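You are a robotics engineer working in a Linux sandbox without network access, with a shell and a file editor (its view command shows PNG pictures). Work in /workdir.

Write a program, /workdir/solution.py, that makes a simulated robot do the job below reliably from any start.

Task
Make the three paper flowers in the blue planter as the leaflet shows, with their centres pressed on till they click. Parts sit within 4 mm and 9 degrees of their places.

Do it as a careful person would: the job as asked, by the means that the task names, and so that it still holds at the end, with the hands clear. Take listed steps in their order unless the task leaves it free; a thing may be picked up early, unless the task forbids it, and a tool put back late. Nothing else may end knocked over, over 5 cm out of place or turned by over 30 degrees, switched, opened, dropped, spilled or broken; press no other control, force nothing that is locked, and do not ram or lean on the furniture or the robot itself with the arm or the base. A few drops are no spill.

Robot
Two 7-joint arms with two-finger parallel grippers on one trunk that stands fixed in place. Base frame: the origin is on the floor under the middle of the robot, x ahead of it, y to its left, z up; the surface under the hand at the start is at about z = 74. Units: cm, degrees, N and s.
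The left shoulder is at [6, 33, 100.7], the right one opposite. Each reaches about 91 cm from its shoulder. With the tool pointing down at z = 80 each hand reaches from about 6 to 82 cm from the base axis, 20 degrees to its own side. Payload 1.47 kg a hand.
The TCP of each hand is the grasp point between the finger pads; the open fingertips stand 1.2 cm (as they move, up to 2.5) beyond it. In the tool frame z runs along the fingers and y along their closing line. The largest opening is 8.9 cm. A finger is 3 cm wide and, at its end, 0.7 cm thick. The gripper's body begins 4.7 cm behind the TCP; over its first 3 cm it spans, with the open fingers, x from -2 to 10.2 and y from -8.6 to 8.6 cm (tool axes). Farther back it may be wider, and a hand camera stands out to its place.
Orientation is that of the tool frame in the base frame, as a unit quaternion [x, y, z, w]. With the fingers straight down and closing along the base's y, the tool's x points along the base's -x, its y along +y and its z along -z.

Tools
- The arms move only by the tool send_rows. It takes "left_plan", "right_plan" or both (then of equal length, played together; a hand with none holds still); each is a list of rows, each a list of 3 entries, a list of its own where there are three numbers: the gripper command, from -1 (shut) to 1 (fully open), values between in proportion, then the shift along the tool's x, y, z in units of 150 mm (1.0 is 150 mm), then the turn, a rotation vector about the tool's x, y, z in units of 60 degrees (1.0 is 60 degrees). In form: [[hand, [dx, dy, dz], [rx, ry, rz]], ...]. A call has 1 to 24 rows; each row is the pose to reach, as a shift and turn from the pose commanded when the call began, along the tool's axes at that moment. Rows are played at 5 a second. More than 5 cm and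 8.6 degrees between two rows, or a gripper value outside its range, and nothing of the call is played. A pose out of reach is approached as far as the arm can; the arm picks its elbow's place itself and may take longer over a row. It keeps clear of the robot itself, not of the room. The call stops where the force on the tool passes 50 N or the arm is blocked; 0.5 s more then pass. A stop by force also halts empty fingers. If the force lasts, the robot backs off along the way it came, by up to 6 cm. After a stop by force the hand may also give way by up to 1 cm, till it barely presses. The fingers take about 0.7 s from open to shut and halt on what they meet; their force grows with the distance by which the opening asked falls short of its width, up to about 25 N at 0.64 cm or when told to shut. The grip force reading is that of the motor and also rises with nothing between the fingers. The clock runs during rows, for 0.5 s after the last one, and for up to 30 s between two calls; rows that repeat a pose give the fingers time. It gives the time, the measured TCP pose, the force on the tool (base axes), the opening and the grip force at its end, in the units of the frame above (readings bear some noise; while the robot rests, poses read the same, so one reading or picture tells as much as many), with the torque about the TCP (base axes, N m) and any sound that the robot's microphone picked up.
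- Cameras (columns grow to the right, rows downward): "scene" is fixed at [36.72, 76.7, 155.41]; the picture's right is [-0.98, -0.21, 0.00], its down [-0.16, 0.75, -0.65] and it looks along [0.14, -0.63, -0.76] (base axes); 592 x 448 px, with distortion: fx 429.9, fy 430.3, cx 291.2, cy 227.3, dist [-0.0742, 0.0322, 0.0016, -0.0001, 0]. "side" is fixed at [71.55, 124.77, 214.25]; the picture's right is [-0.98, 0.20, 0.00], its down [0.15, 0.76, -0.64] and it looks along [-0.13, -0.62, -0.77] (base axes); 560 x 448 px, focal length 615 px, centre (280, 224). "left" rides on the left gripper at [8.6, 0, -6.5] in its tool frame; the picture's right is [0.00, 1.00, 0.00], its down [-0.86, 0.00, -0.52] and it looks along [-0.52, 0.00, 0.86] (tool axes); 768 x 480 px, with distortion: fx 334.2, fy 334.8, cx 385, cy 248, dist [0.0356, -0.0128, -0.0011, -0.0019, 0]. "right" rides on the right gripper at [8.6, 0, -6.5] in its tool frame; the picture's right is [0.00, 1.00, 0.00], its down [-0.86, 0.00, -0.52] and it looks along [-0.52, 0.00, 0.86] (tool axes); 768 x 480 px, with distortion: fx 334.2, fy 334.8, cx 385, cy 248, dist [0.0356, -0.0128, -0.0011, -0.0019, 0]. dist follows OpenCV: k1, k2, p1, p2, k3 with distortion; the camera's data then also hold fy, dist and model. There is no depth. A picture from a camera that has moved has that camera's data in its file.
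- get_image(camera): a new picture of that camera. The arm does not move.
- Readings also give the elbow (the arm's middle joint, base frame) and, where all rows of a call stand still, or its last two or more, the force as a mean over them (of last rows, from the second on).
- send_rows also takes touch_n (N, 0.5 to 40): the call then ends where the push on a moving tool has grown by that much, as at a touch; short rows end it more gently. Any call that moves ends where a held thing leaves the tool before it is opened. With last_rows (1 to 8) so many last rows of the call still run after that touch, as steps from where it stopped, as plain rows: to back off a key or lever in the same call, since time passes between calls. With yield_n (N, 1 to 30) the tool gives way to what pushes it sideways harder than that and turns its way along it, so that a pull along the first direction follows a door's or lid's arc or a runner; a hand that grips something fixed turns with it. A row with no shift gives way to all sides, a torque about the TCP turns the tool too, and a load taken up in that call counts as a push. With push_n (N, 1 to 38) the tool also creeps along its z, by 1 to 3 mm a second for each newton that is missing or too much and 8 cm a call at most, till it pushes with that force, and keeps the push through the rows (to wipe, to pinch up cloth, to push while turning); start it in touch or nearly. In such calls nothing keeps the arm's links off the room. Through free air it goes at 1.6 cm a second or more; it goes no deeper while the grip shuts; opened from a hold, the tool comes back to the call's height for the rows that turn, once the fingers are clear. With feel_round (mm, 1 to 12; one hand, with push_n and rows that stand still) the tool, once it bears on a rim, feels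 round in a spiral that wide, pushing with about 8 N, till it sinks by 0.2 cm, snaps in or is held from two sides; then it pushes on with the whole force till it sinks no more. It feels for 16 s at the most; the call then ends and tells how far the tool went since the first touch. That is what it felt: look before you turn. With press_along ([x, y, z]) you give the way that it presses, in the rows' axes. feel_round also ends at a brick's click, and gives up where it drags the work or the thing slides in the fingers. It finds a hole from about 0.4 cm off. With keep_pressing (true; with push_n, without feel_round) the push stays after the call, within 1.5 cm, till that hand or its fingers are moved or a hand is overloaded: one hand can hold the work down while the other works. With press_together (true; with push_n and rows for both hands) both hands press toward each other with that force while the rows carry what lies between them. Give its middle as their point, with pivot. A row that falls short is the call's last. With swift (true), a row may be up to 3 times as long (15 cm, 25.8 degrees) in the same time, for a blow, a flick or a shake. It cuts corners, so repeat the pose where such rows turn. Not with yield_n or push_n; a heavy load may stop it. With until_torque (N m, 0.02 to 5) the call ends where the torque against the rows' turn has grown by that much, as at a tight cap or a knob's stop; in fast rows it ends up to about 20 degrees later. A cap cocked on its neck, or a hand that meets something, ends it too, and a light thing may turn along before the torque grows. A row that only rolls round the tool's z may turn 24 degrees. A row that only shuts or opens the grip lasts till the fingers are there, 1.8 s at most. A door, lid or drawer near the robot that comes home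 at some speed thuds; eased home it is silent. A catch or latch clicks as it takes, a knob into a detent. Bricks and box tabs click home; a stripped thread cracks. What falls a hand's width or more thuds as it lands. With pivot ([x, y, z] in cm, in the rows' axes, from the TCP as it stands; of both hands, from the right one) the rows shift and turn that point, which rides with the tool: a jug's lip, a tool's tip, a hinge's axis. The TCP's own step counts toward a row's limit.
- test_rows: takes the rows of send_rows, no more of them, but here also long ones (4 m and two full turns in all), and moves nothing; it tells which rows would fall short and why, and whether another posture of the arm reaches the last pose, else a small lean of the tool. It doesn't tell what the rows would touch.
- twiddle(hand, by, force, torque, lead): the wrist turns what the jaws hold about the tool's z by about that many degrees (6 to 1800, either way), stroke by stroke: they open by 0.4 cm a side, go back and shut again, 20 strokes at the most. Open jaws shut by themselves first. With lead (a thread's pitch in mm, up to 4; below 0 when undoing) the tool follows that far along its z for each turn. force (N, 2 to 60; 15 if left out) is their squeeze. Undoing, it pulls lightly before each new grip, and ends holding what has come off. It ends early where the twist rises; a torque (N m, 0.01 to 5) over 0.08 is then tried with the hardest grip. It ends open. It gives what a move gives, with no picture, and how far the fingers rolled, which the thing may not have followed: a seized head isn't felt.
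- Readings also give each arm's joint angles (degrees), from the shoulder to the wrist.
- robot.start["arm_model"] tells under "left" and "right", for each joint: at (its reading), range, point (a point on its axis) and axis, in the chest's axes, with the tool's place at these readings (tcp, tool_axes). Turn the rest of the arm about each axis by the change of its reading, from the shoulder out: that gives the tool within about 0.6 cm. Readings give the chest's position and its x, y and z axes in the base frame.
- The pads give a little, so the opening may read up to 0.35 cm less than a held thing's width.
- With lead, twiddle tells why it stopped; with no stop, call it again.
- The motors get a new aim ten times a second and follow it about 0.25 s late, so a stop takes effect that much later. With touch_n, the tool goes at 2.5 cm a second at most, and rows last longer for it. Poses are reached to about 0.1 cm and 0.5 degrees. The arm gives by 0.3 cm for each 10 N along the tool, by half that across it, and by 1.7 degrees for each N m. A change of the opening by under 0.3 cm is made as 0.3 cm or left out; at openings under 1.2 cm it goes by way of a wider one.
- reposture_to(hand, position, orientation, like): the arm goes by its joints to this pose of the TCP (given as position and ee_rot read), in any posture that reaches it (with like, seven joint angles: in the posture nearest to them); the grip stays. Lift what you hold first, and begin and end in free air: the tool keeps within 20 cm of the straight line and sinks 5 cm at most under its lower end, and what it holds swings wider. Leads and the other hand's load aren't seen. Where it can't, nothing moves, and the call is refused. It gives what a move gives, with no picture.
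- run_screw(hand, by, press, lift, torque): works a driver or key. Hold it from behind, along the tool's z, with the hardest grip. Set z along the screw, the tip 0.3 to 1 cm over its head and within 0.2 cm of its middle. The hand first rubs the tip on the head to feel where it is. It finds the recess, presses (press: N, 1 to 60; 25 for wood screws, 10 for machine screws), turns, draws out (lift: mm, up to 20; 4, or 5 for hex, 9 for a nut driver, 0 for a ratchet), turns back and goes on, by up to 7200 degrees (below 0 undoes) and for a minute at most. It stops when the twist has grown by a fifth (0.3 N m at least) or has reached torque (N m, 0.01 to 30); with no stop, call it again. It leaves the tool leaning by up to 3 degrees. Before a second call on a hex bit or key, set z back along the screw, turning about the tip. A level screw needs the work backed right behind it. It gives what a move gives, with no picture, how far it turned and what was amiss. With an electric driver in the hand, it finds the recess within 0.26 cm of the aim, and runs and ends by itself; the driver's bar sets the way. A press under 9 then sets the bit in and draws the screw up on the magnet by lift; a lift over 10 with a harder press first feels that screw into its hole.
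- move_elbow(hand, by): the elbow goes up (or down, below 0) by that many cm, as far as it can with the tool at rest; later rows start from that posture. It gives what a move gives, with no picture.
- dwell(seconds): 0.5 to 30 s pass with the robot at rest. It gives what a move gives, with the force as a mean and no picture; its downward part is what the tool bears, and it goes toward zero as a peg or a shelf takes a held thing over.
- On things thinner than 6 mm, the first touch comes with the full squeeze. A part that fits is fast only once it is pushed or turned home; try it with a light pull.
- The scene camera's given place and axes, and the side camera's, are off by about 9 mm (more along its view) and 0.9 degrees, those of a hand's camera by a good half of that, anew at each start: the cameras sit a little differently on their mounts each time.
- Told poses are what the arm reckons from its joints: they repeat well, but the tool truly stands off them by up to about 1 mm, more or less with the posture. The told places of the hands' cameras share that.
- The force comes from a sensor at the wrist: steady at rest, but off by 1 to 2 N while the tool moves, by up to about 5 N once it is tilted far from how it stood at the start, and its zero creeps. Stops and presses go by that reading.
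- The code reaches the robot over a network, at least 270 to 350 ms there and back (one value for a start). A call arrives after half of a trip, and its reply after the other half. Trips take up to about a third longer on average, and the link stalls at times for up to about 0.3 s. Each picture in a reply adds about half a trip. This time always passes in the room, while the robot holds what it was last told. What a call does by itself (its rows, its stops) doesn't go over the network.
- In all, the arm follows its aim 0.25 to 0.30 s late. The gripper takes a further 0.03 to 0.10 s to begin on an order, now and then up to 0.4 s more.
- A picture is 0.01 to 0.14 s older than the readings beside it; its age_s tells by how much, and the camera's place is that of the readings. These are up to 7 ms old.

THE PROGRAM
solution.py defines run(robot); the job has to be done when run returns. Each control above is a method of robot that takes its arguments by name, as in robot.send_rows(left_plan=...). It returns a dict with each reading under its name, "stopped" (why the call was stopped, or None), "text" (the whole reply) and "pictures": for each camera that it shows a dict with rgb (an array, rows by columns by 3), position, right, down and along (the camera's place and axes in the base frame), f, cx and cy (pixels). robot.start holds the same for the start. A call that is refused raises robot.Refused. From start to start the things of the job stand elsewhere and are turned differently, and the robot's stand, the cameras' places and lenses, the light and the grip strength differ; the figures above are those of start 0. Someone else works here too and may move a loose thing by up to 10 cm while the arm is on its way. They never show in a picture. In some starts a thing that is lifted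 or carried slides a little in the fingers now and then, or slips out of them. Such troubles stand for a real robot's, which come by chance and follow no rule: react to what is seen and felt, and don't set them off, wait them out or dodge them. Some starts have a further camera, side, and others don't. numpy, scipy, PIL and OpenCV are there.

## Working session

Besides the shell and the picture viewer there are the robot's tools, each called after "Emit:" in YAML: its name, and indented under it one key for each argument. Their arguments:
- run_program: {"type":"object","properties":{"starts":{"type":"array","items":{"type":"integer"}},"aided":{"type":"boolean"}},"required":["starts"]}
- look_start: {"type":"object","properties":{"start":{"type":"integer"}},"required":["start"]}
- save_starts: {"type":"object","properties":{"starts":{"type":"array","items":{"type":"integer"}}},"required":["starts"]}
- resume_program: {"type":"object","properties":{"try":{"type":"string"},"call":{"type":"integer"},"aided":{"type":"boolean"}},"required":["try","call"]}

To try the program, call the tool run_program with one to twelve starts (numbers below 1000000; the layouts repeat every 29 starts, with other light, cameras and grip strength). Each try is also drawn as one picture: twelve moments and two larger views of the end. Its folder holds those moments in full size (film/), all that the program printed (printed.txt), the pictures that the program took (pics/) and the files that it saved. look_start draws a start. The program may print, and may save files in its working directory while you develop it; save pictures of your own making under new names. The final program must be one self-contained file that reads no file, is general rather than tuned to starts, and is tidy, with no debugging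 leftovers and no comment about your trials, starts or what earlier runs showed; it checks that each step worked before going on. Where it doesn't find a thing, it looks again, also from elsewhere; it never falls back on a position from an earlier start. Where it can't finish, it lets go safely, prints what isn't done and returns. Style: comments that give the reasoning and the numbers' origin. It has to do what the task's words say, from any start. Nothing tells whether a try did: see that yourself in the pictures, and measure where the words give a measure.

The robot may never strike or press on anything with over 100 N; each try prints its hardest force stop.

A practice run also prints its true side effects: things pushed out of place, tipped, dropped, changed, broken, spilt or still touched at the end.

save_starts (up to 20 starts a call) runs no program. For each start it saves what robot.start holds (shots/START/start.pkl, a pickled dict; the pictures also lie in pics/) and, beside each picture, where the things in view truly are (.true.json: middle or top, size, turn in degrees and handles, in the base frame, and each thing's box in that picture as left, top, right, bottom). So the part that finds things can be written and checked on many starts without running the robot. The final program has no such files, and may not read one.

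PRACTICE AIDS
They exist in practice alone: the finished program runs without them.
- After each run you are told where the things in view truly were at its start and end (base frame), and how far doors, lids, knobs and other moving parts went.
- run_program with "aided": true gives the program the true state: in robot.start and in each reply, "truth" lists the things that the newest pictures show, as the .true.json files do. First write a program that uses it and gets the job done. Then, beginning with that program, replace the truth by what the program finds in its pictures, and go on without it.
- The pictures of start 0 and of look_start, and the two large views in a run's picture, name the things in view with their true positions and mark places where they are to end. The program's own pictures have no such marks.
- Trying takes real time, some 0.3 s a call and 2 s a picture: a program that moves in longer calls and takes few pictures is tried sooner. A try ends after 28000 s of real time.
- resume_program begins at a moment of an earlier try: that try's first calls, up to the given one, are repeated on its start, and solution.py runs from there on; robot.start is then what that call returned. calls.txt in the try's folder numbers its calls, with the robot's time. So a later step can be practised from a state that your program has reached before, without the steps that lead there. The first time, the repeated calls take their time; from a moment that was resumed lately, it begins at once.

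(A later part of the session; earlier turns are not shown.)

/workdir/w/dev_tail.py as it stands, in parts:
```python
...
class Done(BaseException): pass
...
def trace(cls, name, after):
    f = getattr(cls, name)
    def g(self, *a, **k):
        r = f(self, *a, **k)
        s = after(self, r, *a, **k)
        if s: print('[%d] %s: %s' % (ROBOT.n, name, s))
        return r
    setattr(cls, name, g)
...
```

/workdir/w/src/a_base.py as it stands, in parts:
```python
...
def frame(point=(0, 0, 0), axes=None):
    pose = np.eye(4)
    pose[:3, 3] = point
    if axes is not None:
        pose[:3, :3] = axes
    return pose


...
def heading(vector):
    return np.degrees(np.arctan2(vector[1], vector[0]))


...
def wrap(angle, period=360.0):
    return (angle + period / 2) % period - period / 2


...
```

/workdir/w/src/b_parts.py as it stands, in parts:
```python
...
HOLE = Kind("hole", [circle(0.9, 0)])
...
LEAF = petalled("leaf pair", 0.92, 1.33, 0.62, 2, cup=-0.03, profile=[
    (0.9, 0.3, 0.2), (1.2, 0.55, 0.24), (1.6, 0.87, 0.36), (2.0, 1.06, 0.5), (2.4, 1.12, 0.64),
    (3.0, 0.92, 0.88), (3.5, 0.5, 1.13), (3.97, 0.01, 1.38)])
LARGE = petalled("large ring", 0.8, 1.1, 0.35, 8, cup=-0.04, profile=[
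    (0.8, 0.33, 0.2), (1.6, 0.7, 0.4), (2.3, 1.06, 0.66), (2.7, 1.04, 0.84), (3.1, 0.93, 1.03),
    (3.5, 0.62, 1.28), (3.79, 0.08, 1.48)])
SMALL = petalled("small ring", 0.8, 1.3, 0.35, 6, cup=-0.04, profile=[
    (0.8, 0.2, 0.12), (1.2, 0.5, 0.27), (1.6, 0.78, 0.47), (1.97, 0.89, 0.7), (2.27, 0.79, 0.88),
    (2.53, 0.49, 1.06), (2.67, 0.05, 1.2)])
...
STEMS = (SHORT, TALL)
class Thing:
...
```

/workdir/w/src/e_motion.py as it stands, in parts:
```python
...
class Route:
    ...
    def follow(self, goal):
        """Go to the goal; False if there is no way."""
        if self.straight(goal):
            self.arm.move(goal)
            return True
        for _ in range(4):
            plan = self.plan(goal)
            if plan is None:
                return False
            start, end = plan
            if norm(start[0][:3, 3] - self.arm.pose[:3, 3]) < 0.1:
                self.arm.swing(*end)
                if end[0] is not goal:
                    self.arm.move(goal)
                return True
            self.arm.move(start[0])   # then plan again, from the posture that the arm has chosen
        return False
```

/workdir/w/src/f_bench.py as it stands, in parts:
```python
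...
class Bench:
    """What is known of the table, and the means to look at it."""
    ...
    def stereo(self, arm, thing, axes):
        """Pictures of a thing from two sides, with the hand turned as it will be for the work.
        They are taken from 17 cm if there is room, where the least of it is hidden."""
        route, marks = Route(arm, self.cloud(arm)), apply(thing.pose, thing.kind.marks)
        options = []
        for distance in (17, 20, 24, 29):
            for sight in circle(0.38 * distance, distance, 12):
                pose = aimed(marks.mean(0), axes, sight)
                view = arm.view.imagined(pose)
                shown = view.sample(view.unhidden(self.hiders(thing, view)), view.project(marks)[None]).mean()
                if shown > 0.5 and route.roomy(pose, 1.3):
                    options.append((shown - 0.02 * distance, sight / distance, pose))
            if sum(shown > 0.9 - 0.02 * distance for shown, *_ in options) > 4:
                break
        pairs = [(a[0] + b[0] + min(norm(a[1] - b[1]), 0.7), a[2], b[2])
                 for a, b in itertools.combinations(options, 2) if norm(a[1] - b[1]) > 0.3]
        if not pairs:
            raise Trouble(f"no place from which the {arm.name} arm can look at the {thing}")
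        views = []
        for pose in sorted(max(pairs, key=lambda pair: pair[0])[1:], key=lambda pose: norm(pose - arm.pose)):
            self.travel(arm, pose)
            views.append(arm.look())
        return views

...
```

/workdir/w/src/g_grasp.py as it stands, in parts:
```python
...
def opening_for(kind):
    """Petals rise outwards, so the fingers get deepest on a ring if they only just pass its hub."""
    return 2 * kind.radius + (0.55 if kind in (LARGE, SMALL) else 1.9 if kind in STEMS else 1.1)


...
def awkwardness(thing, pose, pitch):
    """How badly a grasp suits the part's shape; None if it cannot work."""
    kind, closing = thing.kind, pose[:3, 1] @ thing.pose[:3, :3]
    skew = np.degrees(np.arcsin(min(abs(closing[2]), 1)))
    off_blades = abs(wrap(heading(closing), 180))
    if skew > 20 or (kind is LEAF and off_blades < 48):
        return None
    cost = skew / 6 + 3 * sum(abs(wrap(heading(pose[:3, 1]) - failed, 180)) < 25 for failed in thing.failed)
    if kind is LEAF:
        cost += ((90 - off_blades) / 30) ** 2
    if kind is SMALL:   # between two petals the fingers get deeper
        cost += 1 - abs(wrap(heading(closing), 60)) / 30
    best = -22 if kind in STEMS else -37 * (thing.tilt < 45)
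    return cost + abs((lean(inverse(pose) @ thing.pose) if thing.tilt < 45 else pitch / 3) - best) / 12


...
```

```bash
    def ready(self, thing):
        """Whether a part lies so that it can be held well enough for mounting."""
        if thing.kind is CENTRE:   # one that is askew shows it by resting neither on the table nor on a board
            return thing.tilt < ASKEW and abs(abs(thing.pose[2, 3] - TABLE - BOARD / 2) - BOARD / 2) < 0.22
        return thing.kind in STEMS or thing.tilt < ASKEW

    def choose(self, thing, along, arms=None):
        """The best grasp (cost, arm, yaw, pitch, direct): direct if the part can go to its seat in it,
        or else one in which it can be laid down better."""
        best, detour = None, 8.0
        for cost, arm, yaw, pitch in self.grasps(thing, arms):
            if best and cost >= best[0]:
                break
            hold = squared(thing.kind, inverse(grasp_pose(thing, yaw, pitch)) @ thing.pose)
            options = [(cost + detour + abs(resting_pitch(thing.kind, hold)[1]) / 9, False)] * (thing.kind not in STEMS)
            if along is not None and self.ready(thing) and (thing.kind in STEMS or -50 < lean(hold) < -20):
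                options += [(cost + more, True) for more, _ in self.berths(arm, thing, hold, along)]
            if options and (best is None or min(options)[0] < best[0]):
                best = (min(options)[0], arm, yaw, pitch, min(options)[1])
            if best and (along is None or not self.ready(thing)):
                best = best if best[0] > cost + detour else (best[0], *best[1:])
        if best is None:
            raise Trouble(f"no way to take hold of the {thing}")
        return best

    def clearing(self, arm):
        """The tool pose at which to lay the load down: on the bare strip of table before the boards,
        which both arms reach from all sides, and as far from other things as may be."""
        thing, hold = arm.load, arm.hold
        pitch = resting_pitch(thing.kind, hold)[0]
        pitch = PITCHES[0] if pitch is None else pitch
        cloud, options = self.cloud(arm), []
        for spot in grid([35.0, 38.0], np.arange(-24, 25, 4.0), [TABLE]).reshape(-1, 3):
            free = norm(cloud[cloud[:, 2] < TABLE + 20, :2] - spot[:2], axis=1).min()
            for yaw in range(0, 360, 30) if free > thing.kind.span + 2 else ():
                part = frame(axes=leaning(yaw, pitch)) @ hold
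                lowest = apply(part, thing.kind.points)[:, 2].min()
                pose = frame(spot - apply(part, thing.kind.middle) * [1, 1, 0] - lowest * UP, leaning(yaw, pitch))
                cost = self.strain(arm, [pose, shifted(pose, 6 * UP)], opening_for(thing.kind), cloud, load=(thing.kind, hold))
                options.append((cost + max(0, 14 - free) + abs(spot[1]) / 12, pose))
        cost, pose = min(options, key=lambda option: option[0], default=(np.inf, None))
        if cost == np.inf:
            raise Trouble(f"no room to lay down the {thing}")
        return pose


EOF
python - <<'EOF'
def sub(f,a,b,n=1):
    s=open(f).read(); assert a in s,(f,a); open(f,'w').write(s.replace(a,b,n))
sub('src/g_grasp.py','''            if best and (along is None or not self.ready(thing)):
                best = best if best[0] > cost + detour else (best[0], *best[1:])
''','')
sub('src/e_motion.py','''    def ladder(self, pose, joints):''','''    def roomy(self, pose, least):
        joints = self.arm.solve(pose)
        return joints is not None and self.room(pose, joints) > least

    def ladder(self, pose, joints):''')
sub('src/e_motion.py','''    def plan(self, goal):
        """The lowest pair of rungs, over the tool and over the goal, with a free way between."""''','''    def plan(self, goal, start=None):
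        """The lowest pair of rungs, over the start (pose, joints) and over the goal, with a free way between."""''')
sub('src/e_motion.py','''self.ladder(self.arm.pose, self.arm.joints)),''','''self.ladder(*(start or (self.arm.pose, self.arm.joints)))),''')
sub('src/b_parts.py','''        self.blank, self.blank_side = None, 0''','''        self.marks = self.cloud                 # the points that a picture of it should show
        self.blank, self.blank_side = None, 0''')
sub('src/b_parts.py','''                           + [circle(0.9, COLLAR, 6)])
''','''                           + [circle(0.9, COLLAR, 6)])
    kind.marks = lathe((0.7, length - TIP), (0.7, length - TIP - 1.5))
''')
sub('src/b_parts.py','''SOCKET = Kind(''','''HOLE = Kind("hole", [circle(0.9, 0)])
SOCKET = Kind(''')
sub('src/d_arm.py','''        self.load = None              # the thing''','''        self.load = None              # the thing''')
EOF
cat > src/h_job.py <<'EOF'
# ---------------------------------------------------------------- the job

# How far a part in the fingers may be off: along the jaws, across them and along its axis, and about these.
HELD = np.array([0.25, 0.12, 0.12, 0.5, 3, 8.0])
PLANTED = np.array([0.15, 0.15, 0.05, 2, 2, 1.0])   # a stem may lean in its hole by 2.6 degrees
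MOUNTED = np.array([0.4, 0.4, 0.3, 2, 2, 8.0])
TOUCH = 3.0
# Where to try again when a part lands on the rim: a bore takes its stem from about 1 mm off.
PECKS = np.vstack([[0, 0, 0], circle(0.14, 0, 6)[[0, 3, 1, 4, 2, 5]], circle(0.28, 0, 10)])


class Job(Planner):

    def forget(self, thing):
        self.things.remove(thing)

    def check_hold(self, arm, views=None):
        """See that the load is still in the fingers, and measure how it sits there."""
        thing = arm.load
        self.check_grip(arm)
        for view in views or [arm.look()]:
            axis = view.tool[:3, :3] @ arm.hold[:3, 2]
            across = np.cross(view.tool[:3, 1], axis)
            thing.pose = view.tool @ arm.hold
            joint = frame(apply(thing.pose, waist(thing.kind)), np.column_stack([across, np.cross(axis, across), axis]))
            joint[:3, :2] /= norm(across)
            if not (self.refine(thing, [view], HELD, joint) or self.refine(thing, [view], 4 * HELD, joint)):
                raise Trouble(f"the {thing} is not seen in the fingers")
            arm.hold = inverse(view.tool) @ thing.pose
        thing.pose = arm.pose @ arm.hold

    def check_grip(self, arm):
        """The fingers are told to shut 0.65 cm beyond the hub, and do so only if it is gone."""
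        thing = arm.load
        if arm.gap < 2 * thing.kind.radius - 0.4:
            arm.load = None
            self.forget(thing)
            raise Trouble(f"the {thing} slipped from the fingers")

    def rise(self, arm, height, step=1.0):
        """Go straight up, as far as the arm reaches."""
        for part in (1, 0.75, 0.5, 0.25):
            if arm.solve(shifted(arm.pose, UP * height * part)) is not None:
                return arm.move(shifted(arm.pose, UP * height * part), step)

    def let_go(self, arm, height):
        thing, arm.load = arm.load, None
        arm.grip(opening_for(thing.kind))
        self.rise(arm, height)

    def take(self, thing, arm, yaw, pitch):
        """Go down on a part that has just been located, and shut the fingers on it."""
        kind, pose = thing.kind, grasp_pose(thing, yaw, pitch)
        over = max([mate.cloud[:, 2].max() for mate in self.flower(thing.flower)] if thing.flower is not None
                   else [thing.cloud[:, 2].max()]) + 2.0 - apply(pose, (0, 0, 2.5))[2]
        self.travel(arm, shifted(pose, UP * (over + 1.0)))
        before = thing.middle
        if not self.refine(thing, [arm.look()], np.array([0.3, 0.3, 0.02, 0.3, 0.3, 1.0]), frame(before)) \
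                or norm(thing.middle - before) > 0.5:
            raise Trouble(f"the {thing} is no longer where it was")
        pose = grasp_pose(thing, yaw, pitch)
        arm.move(shifted(pose, UP * (over + 0.5)))
        reply = arm.line(shifted(pose, UP * 1.3), 0.4, touch_n=TOUCH)
        if not reply["stopped"]:
            arm.line(pose, 0.1, touch_n=2.0)
        # The pads must overlap the hub by 3 mm at least.
        if arm.pose[2, 3] - pose[2, 3] < (1.0 if kind in STEMS else kind.height - PINCH[kind] - 0.3):
            arm.move(shifted(arm.pose, UP * 0.03)) if arm.force[2] > 4 else None
            arm.grip(2 * kind.radius - 0.65)
            if abs(arm.gap - 2 * kind.radius) < 0.3:
                arm.load, arm.hold = thing, squared(kind, inverse(arm.pose) @ thing.pose)
                return
            arm.grip(opening_for(kind))
        thing.failed.append(heading(pose[:3, 1]))
        arm.move(shifted(pose, UP * (over + 1.0)), 1.0)
        raise Trouble(f"the fingers did not get hold of the {thing}")

    def fetch(self, thing, along):
        """Pick up a part. Returns the arm that has it, and whether it can be mounted as it is held."""
        _, arm, yaw, pitch, direct = self.choose(thing, along)
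        for _ in range(3):
            before = thing.pose
            arm.grip(opening_for(thing.kind))
            views = self.stereo(arm, thing, leaning(yaw, pitch))
            if not self.locate(thing, views):
                self.forget(thing)
                self.find_parts(views)
                raise Trouble(f"the {thing} is no longer where it was")
            looked, axes = arm, leaning(yaw, pitch)
            _, arm, yaw, pitch, direct = self.choose(thing, along, [arm] if norm(thing.pose - before) < 0.5 else None)
            if arm is looked and norm(turn_of(axes.T @ leaning(yaw, pitch))) < 50:
                break
        self.take(thing, arm, yaw, pitch)
        sunk, thing.sunk, thing.failed = thing.sunk, 0.0, []
        self.rise(arm, sunk + 3.0, 0.6)
        self.check_hold(arm)
        return arm, direct

    def lay_down(self, arm):
        thing = arm.load
        pose = self.clearing(arm)
        self.travel(arm, shifted(pose, 4 * UP))
        self.check_grip(arm)
        if not arm.line(shifted(pose, 1.2 * UP), 0.4, touch_n=TOUCH)["stopped"]:
            arm.line(shifted(pose, -0.3 * UP), 0.1, touch_n=1.5)
        self.let_go(arm, 5)
        views = self.stereo(arm, thing, pose[:3, :3])
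        if not self.make_out(thing, views):
            self.forget(thing)
            self.find_parts(views)

    def find_way_in(self, arm, along, axes):
        """Measure a flower as it stands. Returns the point where the next part enters, and the stem's direction."""
        flower, hole = self.flower(along), self.hole(along)
        if not flower:
            views = self.stereo(arm, Thing(HOLE, "blue", frame(hole)), axes)
            found = [find_hole(view, hole) for view in views]
            if all(point is not None for point in found):
                return np.mean(found, axis=0), UP, views
            raise Trouble("the hole is not where it was")
        stem = flower[0]
        top = stem if flower[-1].kind is LEAF else flower[-1]
        pivot = hole - UP * HOLE_DEPTH / 2
        views = self.stereo(arm, top, axes)
        if not (self.refine(top, views, PLANTED, frame(pivot)) if top is stem else self.refine(top, views, MOUNTED)):
            raise Trouble(f"the {top} is not where it was")
        axis = stem.pose[:3, 2] if top is stem else top.middle - pivot
        axis = axis / norm(axis)
        height = self.seat(stem.kind, along)[2, 3] + stem.kind.height
        return top.middle + axis * (height - top.middle[2]), axis, views

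    def slide(self, arm, start, axis, depth, offset):
        """Lower the load from a pose along the stem's axis, gently where it may land. Returns how far it got."""
        kind = arm.load.kind
        # It may land as it enters, on the shoulder below the tip, and on its seat.
        stages = [(0.6, 0.1), (depth - 0.7, 0.3), (depth + 0.3, 0.1)]
        if kind is LEAF:
            stages[1:1] = [(TIP - 0.6, 0.3), (TIP + 0.6, 0.1)]
        for end, step in stages:
            gone = (start[:3, 3] - (arm.pose @ arm.hold)[:3, 3]) @ axis
            if end > gone + 0.05:
                goal = shifted(start, offset - axis * end) @ inverse(arm.hold)
                if arm.line(goal, step, touch_n=TOUCH)["stopped"]:
                    break
        self.check_grip(arm)
        return (start[:3, 3] - (arm.pose @ arm.hold)[:3, 3]) @ axis

    def insert(self, arm, start, axis, depth):
        """Feel the load down to its seat. Where it lands short, lift it a little and try beside."""
        best, centre = -np.inf, np.zeros(3)
        pecks = iter(PECKS)
        for offset in itertools.islice(itertools.cycle([None]), 24):
            offset = centre + next(pecks, np.nan)
            if np.isnan(offset).any():
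                break
            gone = (start[:3, 3] - (arm.pose @ arm.hold)[:3, 3]) @ axis
            if best > -np.inf:
                arm.move(shifted(arm.pose, axis * 0.35), 0.2)
                gone -= 0.35
            arm.move(shifted(start, offset - axis * gone) @ inverse(arm.hold), 0.5)
            gone = self.slide(arm, start, axis, depth, offset)
            if gone > depth - 0.35:
                return True
            if gone > best + 0.8:   # a new obstacle: try round the place that got this far
                if best > -np.inf:
                    centre, pecks = offset, iter(PECKS[1:7])
                best = gone
        return False

    def mount(self, arm, along):
        """Bring the load over its flower, slide it on, and let go."""
        thing, depth = arm.load, self.way_in(arm.load.kind, along)
        berths = list(self.berths(arm, thing, arm.hold, along))
        if not berths:
            return False
        seat = min(berths, key=lambda berth: berth[0])[1]
        entry, axis, views = self.find_way_in(arm, along, (seat @ inverse(arm.hold))[:3, :3])
        start = frame(entry, tipped(axis) @ seat[:3, :3])
        self.check_hold(arm, views[-1:])
        self.travel(arm, shifted(start, 2.5 * axis) @ inverse(arm.hold))
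        arm.move(shifted(start, 1.0 * axis) @ inverse(arm.hold), 1.0)
        self.check_hold(arm)
        arm.move(shifted(start, 0.5 * axis) @ inverse(arm.hold), 0.3)
        arm.clicked = False
        if not self.insert(arm, start, axis, depth):
            arm.move(shifted(start, 2.5 * axis) @ inverse(arm.hold), 0.6)
            raise Trouble(f"the {thing} did not go on")
        thing.flower, thing.clicked = along, arm.clicked
        thing.sunk = HOLE_DEPTH * (thing.kind in STEMS)
        self.let_go(arm, (STEM_GRIP + 1 if thing.kind in STEMS else depth) + 3)
        return True

    def errors(self, thing):
        """How far a mounted part is over its seat, beside its stem, and turned from its place."""
        seat = self.seat(thing.kind, thing.flower)
        turn = wrap(heading(thing.pose[:, 0]) - heading(seat[:, 0]), 360 / thing.kind.folds) if thing.kind.folds else 0
        return thing.pose[2, 3] - seat[2, 3], norm(thing.pose[:2, 3] - seat[:2, 3]), turn

    def inspect(self, arm, thing):
        """Look at a part that has been let go on its flower."""
        views = self.stereo(arm, thing, arm.pose[:3, :3])
        if thing.kind in STEMS:
            seen = self.refine(thing, views, PLANTED * [1, 1, 8, 1, 1, 1], frame(self.hole(thing.flower)))
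        else:
            seen = self.refine(thing, views, MOUNTED * ([1, 1, 1, 0.1, 0.1, 1] if thing.kind is CENTRE else 1))
        if not seen:
            self.forget(thing)
            raise Trouble(f"the {thing} is not on its flower")

    def add(self, kind, colour, along):
        """Add one part to a flower, whatever it takes. Returns whether it is there."""
        for _ in range(10):
            try:
                arm, direct = next((arm for arm in self.arms if arm.load), None), True
                if arm is None:
                    loose = self.loose(kind, colour)
                    if not loose:
                        self.search(kind, colour)
                        loose = self.loose(kind, colour)
                    if not loose:
                        return False
                    arm, direct = self.fetch(min(loose, key=lambda thing: len(thing.failed) * 99 + thing.middle[0]), along)
                thing = arm.load
                if direct and self.mount(arm, along):
                    self.inspect(arm, thing)
                    return True
                self.lay_down(arm)
            except Trouble as trouble:
                print(f"Trying again: {trouble}.")
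        return False

    def loose(self, kind, colour):
        return [thing for thing in self.things if thing.kind is kind and thing.colour == colour and thing.flower is None]

    def press(self, along):
        """Push a centre straight down with the shut fingertips, harder step by step, till it clicks."""
        centre = self.flower(along)[-1]
        top = apply(centre.pose, UP * CENTRE.height) + UP * fingertip(0)
        options = []
        for arm, yaw in itertools.product(self.arms, range(0, 360, 15)):
            pose = frame(top, leaning(yaw, 0))
            cost = self.strain(arm, [pose, shifted(pose, 4 * UP)], 0, self.cloud(arm, self.flower(along)))
            options.append((cost + norm(top - arm.shoulder) / 30 + (norm(arm.pose - self.home(arm)) < 1), arm, pose))
        cost, arm, pose = min(options, key=lambda option: option[0])
        if cost == np.inf:
            raise Trouble("no room to press the centre")
        arm.grip(0)
        self.travel(arm, shifted(pose, 3 * UP))
        arm.look()
        arm.move(shifted(pose, 0.8 * UP))
        arm.clicked = False
        if arm.line(shifted(pose, -0.6 * UP), 0.1, touch_n=2.0)["stopped"]:
            for force in (7, 12, 17, 22, 27, 32, 38):
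                # The arm gives sideways under the push, which would lean the stem; each step takes that back.
                arm.send([shifted(arm.pose, (top - arm.pose[:3, 3]) * [1, 1, 0])] * 8, push_n=force)
                if arm.clicked:
                    break
        centre.clicked = arm.clicked
        arm.move(shifted(pose, 4 * UP), 0.5)

    def make_flowers(self):
        self.survey()
        for number, step in enumerate(STEPS):
            for along, part in zip(HOLES, step):
                if len(self.flower(along)) == number:
                    self.add(*part, along)
        for along in HOLES:
            if len(self.flower(along)) == len(STEPS) and not self.flower(along)[-1].clicked:
                self.press(along)


def run(robot):
    job = Job(robot)
    try:
        job.make_flowers()
    except Trouble as trouble:
        print(f"Giving up: {trouble}.")
    for arm in job.arms:
        job.park(arm)
EOF
cat > dev_tail.py <<'EOF'


# ---- dev only
import pickle, time, traceback, os, glob
np.set_printoptions(precision=2, suppress=True, linewidth=170)
REPLAY = None
class Done(BaseException): pass
class Rec:
    """records replies; can first replay those of an earlier try"""
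    def __init__(s, robot, replay=None, upto=None):
        s._r = robot; s.log = []; s.n = 0; s.old = []
        if replay:
            R = load_rec(replay); s.start = R['start']; s.old = R['log'][:upto]
        else: s.start = robot.start
        s.Refused = robot.Refused if robot else type('Refused', (Exception,), {})
        s.truth = {}
    def __getattr__(s, name):
        def g(**kw):
            if s.n < len(s.old):
                n0, k0, r = s.old[s.n]
                if n0 != name: print('REPLAY MISMATCH at', s.n, n0, name); raise Done()
                s.log.append((n0, k0, r)); s.n += 1
                if isinstance(r, str): raise s.Refused(r)
                r = dict(r)
                if r.get('pictures'): r['pictures'] = {c: rgb(dict(p)) for c, p in r['pictures'].items()}
            else:
                if s._r is None: raise Done()
                s.n += 1
                try: r = getattr(s._r, name)(**kw)
                except s.Refused as e:
                    s.log.append((name, kw, str(e))); print('   [%d] REFUSED' % s.n, name, str(e)[:200]); raise
                q = dict(r)
                if r.get('pictures'): q['pictures'] = {c: {k: v for k, v in p.items() if k != 'rgb'} for c, p in r['pictures'].items()}
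                s.log.append((name, kw, q))
            odd = [l for l in r['text'].split('\n') if l and not l.startswith(('left_', 'right_', 'chest', 'clock', 'truth', 'stopped'))]
            if odd and name != 'get_image' and any('leant' in l or 'heard' in l or 'short' in l for l in odd): print('   [%d]' % s.n, name, [l[:130] for l in odd][:3])
            if r.get('stopped') and 'as much as was asked' not in r['stopped']: print('   [%d] STOP' % s.n, name, r['stopped'][:150])
            return r
        return g
    def save(s):
        pickle.dump(dict(start=s.start, log=s.log), open('rec.pkl', 'wb'))
def load_rec(d):
    d = glob.glob(f'/workdir/runs/{d}')[0]; R = pickle.load(open(d + '/rec.pkl', 'rb'))
    files = [f for f in sorted(glob.glob(d + '/pics/*.png'), key=lambda f: int(os.path.basename(f).split('_')[0])) if not os.path.basename(f).startswith('000_')]; k = 0
    for name, kw, r in R['log']:
        if isinstance(r, dict) and r.get('pictures'):
            for c, p in r['pictures'].items():
                if 'file' not in p: p['file'] = files[k]; assert c in files[k]; k += 1
    return R
def rgb(p):
    if 'rgb' not in p: p['rgb'] = cv2.imread(p['file'])[:, :, ::-1].copy()
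    return p
TN = {'planter': 'flower planter', 'large ring': 'large petal ring', 'small ring': 'small petal ring', 'centre': 'flower centre'}
def cmp(t, T):
    c = [u for u in T or [] if u['name'] == TN.get(t.kind.name, t.kind.name)]
    s = f"{str(t):17} {t.pose[:3,3].round(2)} y{heading(t.pose[:,0]):.0f} t{t.tilt:.0f} mf {getattr(t,'misfit',0):.2f}"
    if not c: return s
    m = apply(t.pose, UP * c[0]['size'][2] / 2); u = min(c, key=lambda u: norm(m - u['centre']))
    dy = wrap(heading(t.pose[:, 0]) - u['yaw'], 360 / t.kind.folds) if t.kind.folds else 0
    return s + f" | err {m-u['centre']} yaw {dy:.0f} tilt {u['tilt']}"
def trace(cls, name, after):
    f = getattr(cls, name)
    def g(self, *a, **k):
        r = f(self, *a, **k)
        s = after(self, r, *a, **k)
        if s: print('[%d] %s: %s' % (ROBOT.n, name, s))
        return r
    setattr(cls, name, g)
TR = lambda b: b.arms[0].readings.get('truth')
SURVEYED = [False]
def _survey(b, r):
    SURVEYED[0] = True
    return '\n' + '\n'.join('     ' + cmp(t, TR(b)) for t in b.things if t.kind is not SOCKET) + f'\n room {len(b.room)} clock {b.arms[0].readings["clock"]}'
trace(Bench, 'survey', _survey)
trace(Bench, 'calibrate', lambda b, r, arm, views: f'{arm.name} {r} n {len(views)} mount {arm.mount[:3,3]} {turn_of(arm.mount)} off {arm.offset[2]:.2f} {cmp(b.planter, TR(b))}')
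trace(Bench, 'refine', lambda b, r, t, views, *a: SURVEYED[0] and f'{len(views)}v {"" if r else "FAILED "}{cmp(t, TR(b))}')
trace(Planner, 'choose', lambda b, r, t, *a: f'{t} {t.middle[:2].round(0)} cost {r[0]:.1f} {r[1].name} {r[2:]}')
trace(Job, 'take', lambda b, r, t, arm, yaw, pitch: f'gap {arm.gap} above plan {arm.pose[2,3]-grasp_pose(t,yaw,pitch)[2,3]:.2f} F {arm.force}')
trace(Job, 'check_hold', lambda b, r, arm, *a: f'waist {apply(arm.hold, waist(arm.load.kind))} lean {lean(arm.hold):.1f} roll {np.degrees(arm.hold[1,2]):.1f} gap {arm.gap}')
trace(Job, 'find_way_in', lambda b, r, arm, along, *a: f'entry {r[0]} less hole {(r[0]-b.hole(along))[:2]} axis {r[1]}')
trace(Job, 'slide', lambda b, r, arm, start, axis, depth, off: f'gone {r:.2f}/{depth:.2f} off {off[:2]} F {arm.force}')
trace(Job, 'inspect', lambda b, r, arm, t: f'{t} errors {np.array(b.errors(t))} clock {arm.readings["clock"]} cpu {time.process_time():.0f}\n')
trace(Job, 'press', lambda b, r, along: f'clicked {b.flower(along)[-1].clicked}')
trace(Job, 'lay_down', lambda b, r, arm: 'done')
_init = Bench.__init__
def _keep(self, robot):
    global JOB
    JOB = self; _init(self, robot)
Bench.__init__ = _keep
_run = run
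def run(robot, replay=None, upto=None):
    global ROBOT
    if REPLAY: replay, upto = REPLAY
    ROBOT = Rec(robot, replay, upto)
    try: _run(ROBOT)
    except Done: print('end of replay')
    except Exception: traceback.print_exc(file=__import__('sys').stdout)
    print('calls', ROBOT.n, 'cpu %.0f' % time.process_time())
    if robot: ROBOT.save()
EOF
cat > mk.sh <<'EOF'
#!/bin/bash
# mk.sh [run upto]: dev build
cd /workdir/w; cat src/*.py dev_tail.py > ../solution.py
if [ -n "$1" ]; then echo "REPLAY = ('$1', $2)" >> ../solution.py; fi
python -m py_compile ../solution.py
EOF
chmod +x mk.sh; ./mk.sh; cat > t7.py <<'EOF'
exec(open('dv.py').read())
# planner check on the true layouts, with the room map of a recorded survey left out
R=load_rec('013_start0')
K={'short stem':SHORT,'tall stem':TALL,'leaf pair':LEAF,'large petal ring':LARGE,'small petal ring':SMALL,'flower centre':CENTRE}
for s in map(int,sys.argv[1:]):
    b=Planner(types.SimpleNamespace(start=R['start'])); b.room=np.array([[200.,0,0]]); T=truth(s); t0=time.time()
    P=[t for t in T if 'planter' in t['name']][0]; b.planter.pose=frame((*P['centre'][:2],74))@spin(P['yaw']); b.things=[b.planter]
    for t in T:
        if t['name'] in K:
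            k=K[t['name']]; th=Thing(k,'x',frame((*t['centre'][:2],74.8 if t['foot_top_z'][0]>74.4 else 74))@spin(t['yaw'])); b.things.append(th)
    for step in STEPS:
        for along,(k,c) in zip(HOLES,step):
            th=min([t for t in b.things if t.kind is k and t.flower is None],key=lambda t:t.middle[0])
            try: r=b.choose(th,along); print(s,k.name,th.middle[:2].round(),'cost %.1f'%r[0],r[1].name,r[2:],'%.0f'%(time.time()-t0))
            except Trouble as e: print(s,e,th.middle)
            th.pose=b.seat(k,along); th.flower=along
EOF
python t7.py 0 26
```

```text
0 short stem [55. 34.] cost 3.4 left (180, -30, True) 0
0 short stem [66. 34.] cost 3.4 left (180, -30, True) 1
0 tall stem [76. 34.] cost 3.5 left (180, -30, True) 1
0 leaf pair [ 50. -23.] cost 4.3 left (150, -38, True) 1
0 leaf pair [ 66. -33.] cost 5.0 right (150, -38, True) 2
0 no way to take hold of the x leaf pair [ 87.6  -16.7   74.67]
0 large ring [42. 37.] cost 2.7 right (285, -38, True) 3
0 large ring [58. 47.] cost 2.4 left (195, -38, True) 4
0 large ring [76. 44.] cost 1.8 left (195, -38, True) 6
0 small ring [ 44. -10.] cost 2.4 right (210, -25, True) 7
0 small ring [ 62. -17.] cost 2.0 right (225, -38, True) 8
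0 small ring [ 74. -12.] cost 0.4 right (210, -38, True) 9
0 centre [62. -6.] cost 1.4 right (225, -25, True) 10
0 centre [67.  7.] cost 4.9 left (75, -25, True) 11
0 centre [71. -6.] cost 0.2 right (195, -38, True) 11
26 short stem [50. 34.] cost 3.4 right (240, -30, True) 0
26 short stem [60. 34.] cost 3.5 left (180, -30, True) 0
26 tall stem [71. 34.] cost 3.4 left (180, -30, True) 1
26 leaf pair [ 39. -23.] cost 4.6 left (60, -38, True) 1
26 leaf pair [ 61. -38.] cost 5.3 right (240, -38, True) 2
26 leaf pair [ 81. -14.] cost 5.5 right (195, -38, True) 2
26 large ring [36. 36.] cost 3.6 left (270, -38, True) 3
26 large ring [54. 41.] cost 2.6 left (195, -25, True) 5
26 large ring [71. 44.] cost 1.9 left (195, -38, True) 6
26 small ring [ 47. -16.] cost 1.3 left (135, -38, True) 7
26 small ring [ 63. -16.] cost 2.3 right (180, -38, True) 8
26 small ring [ 70. -16.] cost 0.6 right (210, -38, True) 9
26 centre [40. -6.] cost 1.6 right (225, -25, True) 10
26 centre [62. 11.] cost 6.2 left (45, -46, True) 11
26 centre [65. 19.] cost 2.5 left (60, -38, True) 11
```

```bash
cd /workdir/w; cat > ed.py <<'EOF'
def sub(f,a,b,n=1):
    f='/workdir/w/src/'+f if '/' not in f and not f.startswith('dev') else f
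    s=open(f).read(); assert a in s,(f,a); open(f,'w').write(s.replace(a,b,n))
EOF
python - <<'EOF'
from ed import sub
sub('g_grasp.py','(0.55 if kind in (LARGE, SMALL) else 1.9 if kind in STEMS else 1.1)','(0.6 if kind.folds else 1.9 if kind in STEMS else 1.1)')
sub('g_grasp.py','''    off_blades = abs(wrap(heading(closing), 180))
    if skew > 20 or (kind is LEAF and off_blades < 48):
        return None''','''    if skew > 20:
        return None''')
sub('g_grasp.py','''    if kind is LEAF:
        cost += ((90 - off_blades) / 30) ** 2
    if kind is SMALL:   # between two petals the fingers get deeper
        cost += 1 - abs(wrap(heading(closing), 60)) / 30
''','''    if kind in (LEAF, SMALL):   # between two petals the fingers get deeper
        cost += (1 + np.cos(np.radians(kind.folds * heading(closing)))) * (1.2 if kind is LEAF else 0.5)
''')
EOF
./mk.sh; python t7.py 0 13 | grep -i leaf
```

```text
0 leaf pair [ 50. -23.] cost 4.6 left (150, -38, True) 2
0 leaf pair [ 66. -33.] cost 5.4 right (150, -38, True) 3
0 leaf pair [ 88. -17.] cost 6.2 right (180, -38, True) 3
13 leaf pair [ 53. -36.] cost 2.8 left (105, -38, True) 1
13 leaf pair [ 74. -42.] cost 5.4 right (210, -38, True) 2
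13 leaf pair [ 92. -26.] cost 10.5 right (180, -46, False) 2
```

Emit:
run_program:
  starts: [3]
  aided: true

```text
start 3: the program ran to its end; ended at 145 s after 73 calls; force stops 0; side effects: flowers stem0 is still touched; picture: runs/014_start3/film.png
truly, at the start (base frame, cm): flower planter middle [53.5, 4.5, 76.3], turned -90.0 degrees; short stem middle [49.9, 23.5, 81.6], turned 90.0 degrees; leaf pair middle [44.4, -35.0, 75.0], turned 40.0 degrees; large petal ring middle [45.8, 32.5, 75.5], turned 123.0 degrees; small petal ring middle [56.3, -20.0, 75.4], turned -40.0 degrees; tall stem middle [71.1, 23.5, 83.6], turned 90.0 degrees; leaf pair middle [51.5, -44.2, 74.7], turned -24.0 degrees; large petal ring middle [71.1, 34.5, 75.5], turned 90.0 degrees; small petal ring middle [45.8, -26.7, 75.4], turned -13.0 degrees; short stem middle [60.5, 23.5, 81.6], turned 90.0 degrees; leaf pair middle [56.3, -35.6, 75.5], turned 179.0 degrees; large petal ring middle [60.5, 34.5, 75.5], turned 90.0 degrees; small petal ring middle [68.1, -24.8, 75.5], turned 147.0 degrees; flower centre middle [61.0, -9.4, 74.8], turned -20.0 degrees; flower centre middle [60.5, -1.1, 74.8], turned 42.0 degrees; flower centre middle [69.9, 7.6, 74.8], turned -130.0 degrees
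truly, at the end (base frame, cm): flower planter middle [53.5, 4.5, 76.3], turned -90.0 degrees; short stem middle [30.9, -35.0, 99.3], turned 49.0 degrees; leaf pair middle [44.4, -35.0, 75.0], turned 40.0 degrees; large petal ring middle [45.8, 32.5, 75.5], turned 123.0 degrees; small petal ring middle [56.3, -20.0, 75.4], turned -40.0 degrees; tall stem middle [71.1, 23.5, 83.6], turned 90.0 degrees; leaf pair middle [51.5, -44.2, 74.7], turned -24.0 degrees; large petal ring middle [71.1, 34.5, 75.5], turned 90.0 degrees; small petal ring middle [45.8, -26.7, 75.4], turned -13.0 degrees; short stem middle [60.5, 23.5, 81.6], turned 90.0 degrees; leaf pair middle [56.3, -35.6, 75.5], turned 179.0 degrees; large petal ring middle [60.5, 34.5, 75.5], turned 90.0 degrees; small petal ring middle [68.1, -24.8, 75.5], turned 147.0 degrees; flower centre middle [61.0, -9.4, 74.8], turned -20.0 degrees; flower centre middle [60.5, -1.1, 74.8], turned 42.0 degrees; flower centre middle [69.9, 7.6, 74.8], turned -130.0 degrees
] take: gap 1.08 above plan -0.00 F [ 0.  -0.8  1.6]
[72] refine: 1v green short stem  [49.78 23.52 80.55] y-1 t1 mf 0.00 | err [-0.09 -0.11 -0.05] yaw 0 tilt 0
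[72] check_hold: waist [-0.04 -0.01  0.57] lean -29.5 roll -0.1 gap 1.08
Trying again: no place from which the right arm can look at the blue hole.
Trying again: no place from which the right arm can look at the blue hole.
Trying again: no place from which the right arm can look at the blue hole.
Trying again: no place from which the right arm can look at the blue hole.
Trying again: no place from which the right arm can look at the blue hole.
Trying again: no place from which the right arm can look at the blue hole.
Trying again: no place from which the right arm can look at the blue hole.
Trying again: no place from which the right arm can look at the blue hole.
Trying again: no place from which the right arm can look at the blue hole.
Trying again: no place from which the right arm can look at the blue hole.
Trying again: no place from which the right arm can look at the blue hole.
Trying again: no place from which the right arm can look at the blue hole.
Trying again: no place from which the right arm can look at the blue hole.
Trying again: no place from which the right arm can look at the blue hole.
Trying again: no place from which the right arm can look at the blue hole.
Trying again: no place from which the right arm can look at the blue hole.
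Trying again: no place from which the right arm can look at the blue hole.
Trying again: no place from which the right arm can look at the blue hole.
Trying again: no place from which the right arm can look at the blue hole.
Trying again: no place from which the right arm can look at the blue hole.
Trying again: no place from which the right arm can look at the blue hole.
Trying again: no place from which the right arm can look at the blue hole.
Trying again: no place from which the right arm can look at the blue hole.
Trying again: no place from which the right arm can look at the blue hole.
Trying again: no place from which the right arm can look at the blue hole.
Trying again: no place from which the right arm can look at the blue hole.
Trying again: no place from which the right arm can look at the blue hole.
Trying again: no place from which the right arm can look at the blue hole.
Trying again: no place from which the right arm can look at the blue hole.
Trying again: no place from which the right arm can look at the blue hole.
calls 73 cpu 23
```

```bash
cd /workdir/runs/014_start3; cut -c1-200 printed.txt | head -42
```

```text
[40] calibrate: left True n 13 mount [ 0.2   0.33 -0.04] [-0.42  0.08 -0.09] off 0.01 blue planter      [53.45  4.44 74.  ] y90 t0 mf 0.00 | err [-0.05 -0.06  0.05] yaw 0 tilt 0
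[59] calibrate: right True n 13 mount [ 0.07  0.75 -0.04] [-0.18  0.95  0.55] off -0.16 blue planter      [53.44  4.43 74.  ] y90 t0 mf 0.00 | err [-0.06 -0.07  0.05] yaw 0 tilt 0
[59] survey: 
     blue planter      [53.44  4.43 74.  ] y90 t0 mf 0.00 | err [-0.06 -0.07  0.05] yaw 0 tilt 0
     green tall stem   [70.99 23.4  74.79] y2 t0 mf 0.02 | err [-0.11 -0.05 -0.01] yaw 0 tilt 0
     green short stem  [49.79 23.38 74.85] y0 t1 mf 0.02 | err [-0.07 -0.07  0.05] yaw 0 tilt 0
     green short stem  [60.39 23.44 74.77] y0 t1 mf 0.03 | err [-0.07 -0.   -0.03] yaw 0 tilt 0
     green leaf pair   [ 56.26 -35.69  74.75] y-1 t1 mf 0.05 | err [-0.05 -0.09 -0.05] yaw 0 tilt 0
     green leaf pair   [ 51.38 -44.32  73.95] y156 t4 mf 0.05 | err [-0.11 -0.08 -0.05] yaw 0 tilt 0
     green leaf pair   [ 44.5 -35.1  74.3] y40 t18 mf 0.03 | err [-0.11 -0.14 -0.03] yaw 0 tilt 19
     pink large ring   [45.7  32.41 74.75] y33 t1 mf 0.03 | err [-0.09 -0.09 -0.  ] yaw 0 tilt 0
     pink large ring   [60.41 34.44 74.74] y0 t0 mf 0.03 | err [-0.08 -0.06 -0.01] yaw 0 tilt 0
     purple large ring [71.03 34.43 74.69] y0 t0 mf 0.06 | err [-0.07 -0.07 -0.06] yaw 0 tilt 0
     white small ring  [ 56.23 -20.07  74.81] y21 t1 mf 0.08 | err [-0.05 -0.07  0.06] yaw 1 tilt 0
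     white small ring  [ 68.09 -24.94  74.84] y27 t3 mf 0.07 | err [-0.04 -0.13 -0.02] yaw 0 tilt 2
     orange small ring [ 45.73 -26.77  74.74] y47 t1 mf 0.16 | err [-0.07 -0.09 -0.01] yaw -0 tilt 0
     yellow centre     [60.99 -9.52 74.04] y10 t0 mf 0.07 | err [-0.01 -0.12  0.04] yaw 0 tilt 0
     yellow centre     [69.92  7.54 73.95] y4 t0 mf 0.03 | err [ 0.02 -0.06 -0.05] yaw 0 tilt 0
     yellow centre     [60.49 -1.23 74.06] y5 t0 mf 0.02 | err [-0.01 -0.13  0.06] yaw 0 tilt 0
 room 5465 clock 97.1
[59] choose: green short stem [50. 23.] cost 3.3 right (225, -30, True)
[64] refine: 2v green short stem  [49.81 23.42 74.8 ] y0 t0 mf 0.00 | err [-0.1  -0.08  0.  ] yaw 0 tilt 0
[64] choose: green short stem [50. 23.] cost 3.3 right (225, -30, True)
[66] refine: 1v green short stem  [49.79 23.42 74.81] y1 t0 mf 0.00 | err [-0.12 -0.08  0.01] yaw 0 tilt 0
[70] take: gap 1.08 above plan -0.00 F [ 0.  -0.8  1.6]
[72] refine: 1v green short stem  [49.78 23.52 80.55] y-1 t1 mf 0.00 | err [-0.09 -0.11 -0.05] yaw 0 tilt 0
[72] check_hold: waist [-0.04 -0.01  0.57] lean -29.5 roll -0.1 gap 1.08
Trying again: no place from which the right arm can look at the blue hole.
Trying again: no place from which the right arm can look at the blue hole.
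Trying again: no place from which the right arm can look at the blue hole.
Trying again: no place from which the right arm can look at the blue hole.
Trying again: no place from which the right arm can look at the blue hole.
Trying again: no place from which the right arm can look at the blue hole.
Trying again: no place from which the right arm can look at the blue hole.
Trying again: no place from which the right arm can look at the blue hole.
Trying again: no place from which the right arm can look at the blue hole.
Trying again: no place from which the right arm can look at the blue hole.
Trying again: no place from which the right arm can look at the blue hole.
Trying again: no place from which the right arm can look at the blue hole.
Trying again: no place from which the right arm can look at the blue hole.
Trying again: no place from which the right arm can look at the blue hole.
Trying again: no place from which the right arm can look at the blue hole.
```

```bash
cd /workdir/w; python - <<'EOF'
from ed import sub
sub('h_job.py','Thing(HOLE, "blue", frame(hole))','Thing(HOLE, "dark", frame(hole))')
sub('f_bench.py','(17, 20, 24, 29)','(17, 20, 24, 28, 33)')
sub('dev_tail.py',"_init = Bench.__init__","""def _add(b, r, *a):
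    if not r: raise Done()
trace(Job, 'add', _add)
_init = Bench.__init__""")
sub('h_job.py','for _ in range(10):\n            try:','for _ in range(4):\n            try:')
EOF
./mk.sh
```

```text
(no output)
```

Emit:
run_program:
  starts: [3]
  aided: true

```text
start 3: the program ran to its end; ended at 334 s after 183 calls; force stops 0; side effects: flowers leaves0 is still touched; picture: runs/015_start3/film.png
truly, at the start (base frame, cm): flower planter middle [53.5, 4.5, 76.3], turned -90.0 degrees; short stem middle [49.9, 23.5, 81.6], turned 90.0 degrees; leaf pair middle [44.4, -35.0, 75.0], turned 40.0 degrees; large petal ring middle [45.8, 32.5, 75.5], turned 123.0 degrees; small petal ring middle [56.3, -20.0, 75.4], turned -40.0 degrees; tall stem middle [71.1, 23.5, 83.6], turned 90.0 degrees; leaf pair middle [51.5, -44.2, 74.7], turned -24.0 degrees; large petal ring middle [71.1, 34.5, 75.5], turned 90.0 degrees; small petal ring middle [45.8, -26.7, 75.4], turned -13.0 degrees; short stem middle [60.5, 23.5, 81.6], turned 90.0 degrees; leaf pair middle [56.3, -35.6, 75.5], turned 179.0 degrees; large petal ring middle [60.5, 34.5, 75.5], turned 90.0 degrees; small petal ring middle [68.1, -24.8, 75.5], turned 147.0 degrees; flower centre middle [61.0, -9.4, 74.8], turned -20.0 degrees; flower centre middle [60.5, -1.1, 74.8], turned 42.0 degrees; flower centre middle [69.9, 7.6, 74.8], turned -130.0 degrees
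truly, at the end (base frame, cm): flower planter middle [53.5, 4.5, 76.3], turned -90.0 degrees; short stem middle [53.5, -4.2, 82.0], turned 81.0 degrees; leaf pair middle [44.4, -35.1, 81.0], turned 43.0 degrees; large petal ring middle [45.8, 32.5, 75.5], turned 123.0 degrees; small petal ring middle [56.3, -20.0, 75.4], turned -40.0 degrees; tall stem middle [53.5, 4.5, 84.0], turned 69.0 degrees; leaf pair middle [51.5, -44.2, 74.7], turned -24.0 degrees; large petal ring middle [71.1, 34.5, 75.5], turned 90.0 degrees; small petal ring middle [45.8, -26.7, 75.4], turned -13.0 degrees; short stem middle [53.5, 13.4, 82.0], turned 81.0 degrees; leaf pair middle [56.3, -35.6, 75.5], turned 179.0 degrees; large petal ring middle [60.5, 34.5, 75.5], turned 90.0 degrees; small petal ring middle [68.1, -24.8, 75.5], turned 147.0 degrees; flower centre middle [61.0, -9.4, 74.8], turned -20.0 degrees; flower centre middle [60.5, -1.1, 74.8], turned 42.0 degrees; flower centre middle [69.9, 7.6, 74.8], turned -130.0 degrees
tem [71. 23.] cost 3.5 left (165, -30, True)
[136] refine: 2v green tall stem   [71.02 23.45 74.81] y0 t0 mf 0.00 | err [-0.1  -0.08  0.01] yaw 0 tilt 0
[136] choose: green tall stem [71. 23.] cost 3.5 left (165, -30, True)
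[138] refine: 1v green tall stem   [71.03 23.44 74.81] y-0 t0 mf 0.00 | err [-0.07 -0.08  0.01] yaw 0 tilt 0
[142] take: gap 1.08 above plan -0.05 F [-0.1  0.6  0.5]
[144] refine: 1v green tall stem   [71.11 23.32 80.62] y-6 t1 mf 0.01 | err [-0.02 -0.19 -0.08] yaw 0 tilt 0
[144] check_hold: waist [-0.03  0.07  0.64] lean -29.4 roll 0.4 gap 1.08
[150] find_way_in: entry [53.41  4.46 78.7 ] less hole [-0.03  0.03] axis [0. 0. 1.]
[150] refine: 1v green tall stem   [44.92 -0.45 79.16] y-31 t1 mf 0.00 | err [-0.13 -0.   -0.05] yaw 0 tilt 1
[150] check_hold: waist [-0.05  0.06  0.61] lean -30.3 roll 0.3 gap 1.08
[153] refine: 1v green tall stem   [53.42  4.41 79.7 ] y-33 t0 mf 0.00 | err [-0.12 -0.14 -0.02] yaw 0 tilt 0
[153] check_hold: waist [-0.05  0.07  0.62] lean -29.7 roll 0.0 gap 1.08
[158] slide: gone 3.46/3.50 off [0. 0.] F [-0.2  0.6  1.1]
[164] refine: 2v green tall stem   [53.43  4.46 75.35] y-30 t0 mf 0.00 | err [-0.08 -0.03  0.14] yaw 0 tilt 0
[164] inspect: green tall stem errors [0.15 0.03 0.  ] clock 300.5 cpu 22

[164] choose: green leaf pair [ 44. -35.] cost 11.6 right (30, -25, False)
[170] refine: 2v green leaf pair   [ 44.53 -35.04  74.28] y40 t17 mf 0.03 | err [-0.07 -0.09 -0.05] yaw 0 tilt 19
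[170] choose: green leaf pair [ 44. -35.] cost 11.6 right (30, -25, False)
[172] refine: 1v green leaf pair   [ 44.56 -35.07  74.28] y40 t17 mf 0.07 | err [-0.05 -0.12 -0.05] yaw 0 tilt 19
[176] take: gap 1.77 above plan 0.29 F [-0.7  0.1 -1. ]
[178] refine: 1v green leaf pair   [ 44.47 -35.05  77.43] y43 t18 mf 0.12 | err [-0.01 -0.06  0.1 ] yaw 0 tilt 18
[178] check_hold: waist [-1.06 -0.02  2.28] lean -42.4 roll -0.2 gap 1.77
   [180] REFUSED reposture_to it found no way there; nothing moved
Trying again: reposture_to was refused: it found no way there; nothing moved.
   [181] REFUSED reposture_to it found no way there; nothing moved
Trying again: reposture_to was refused: it found no way there; nothing moved.
   [182] REFUSED reposture_to it found no way there; nothing moved
Trying again: reposture_to was refused: it found no way there; nothing moved.
   [183] REFUSED reposture_to it found no way there; nothing moved
Trying again: reposture_to was refused: it found no way there; nothing moved.
end of replay
calls 183 cpu 26
```

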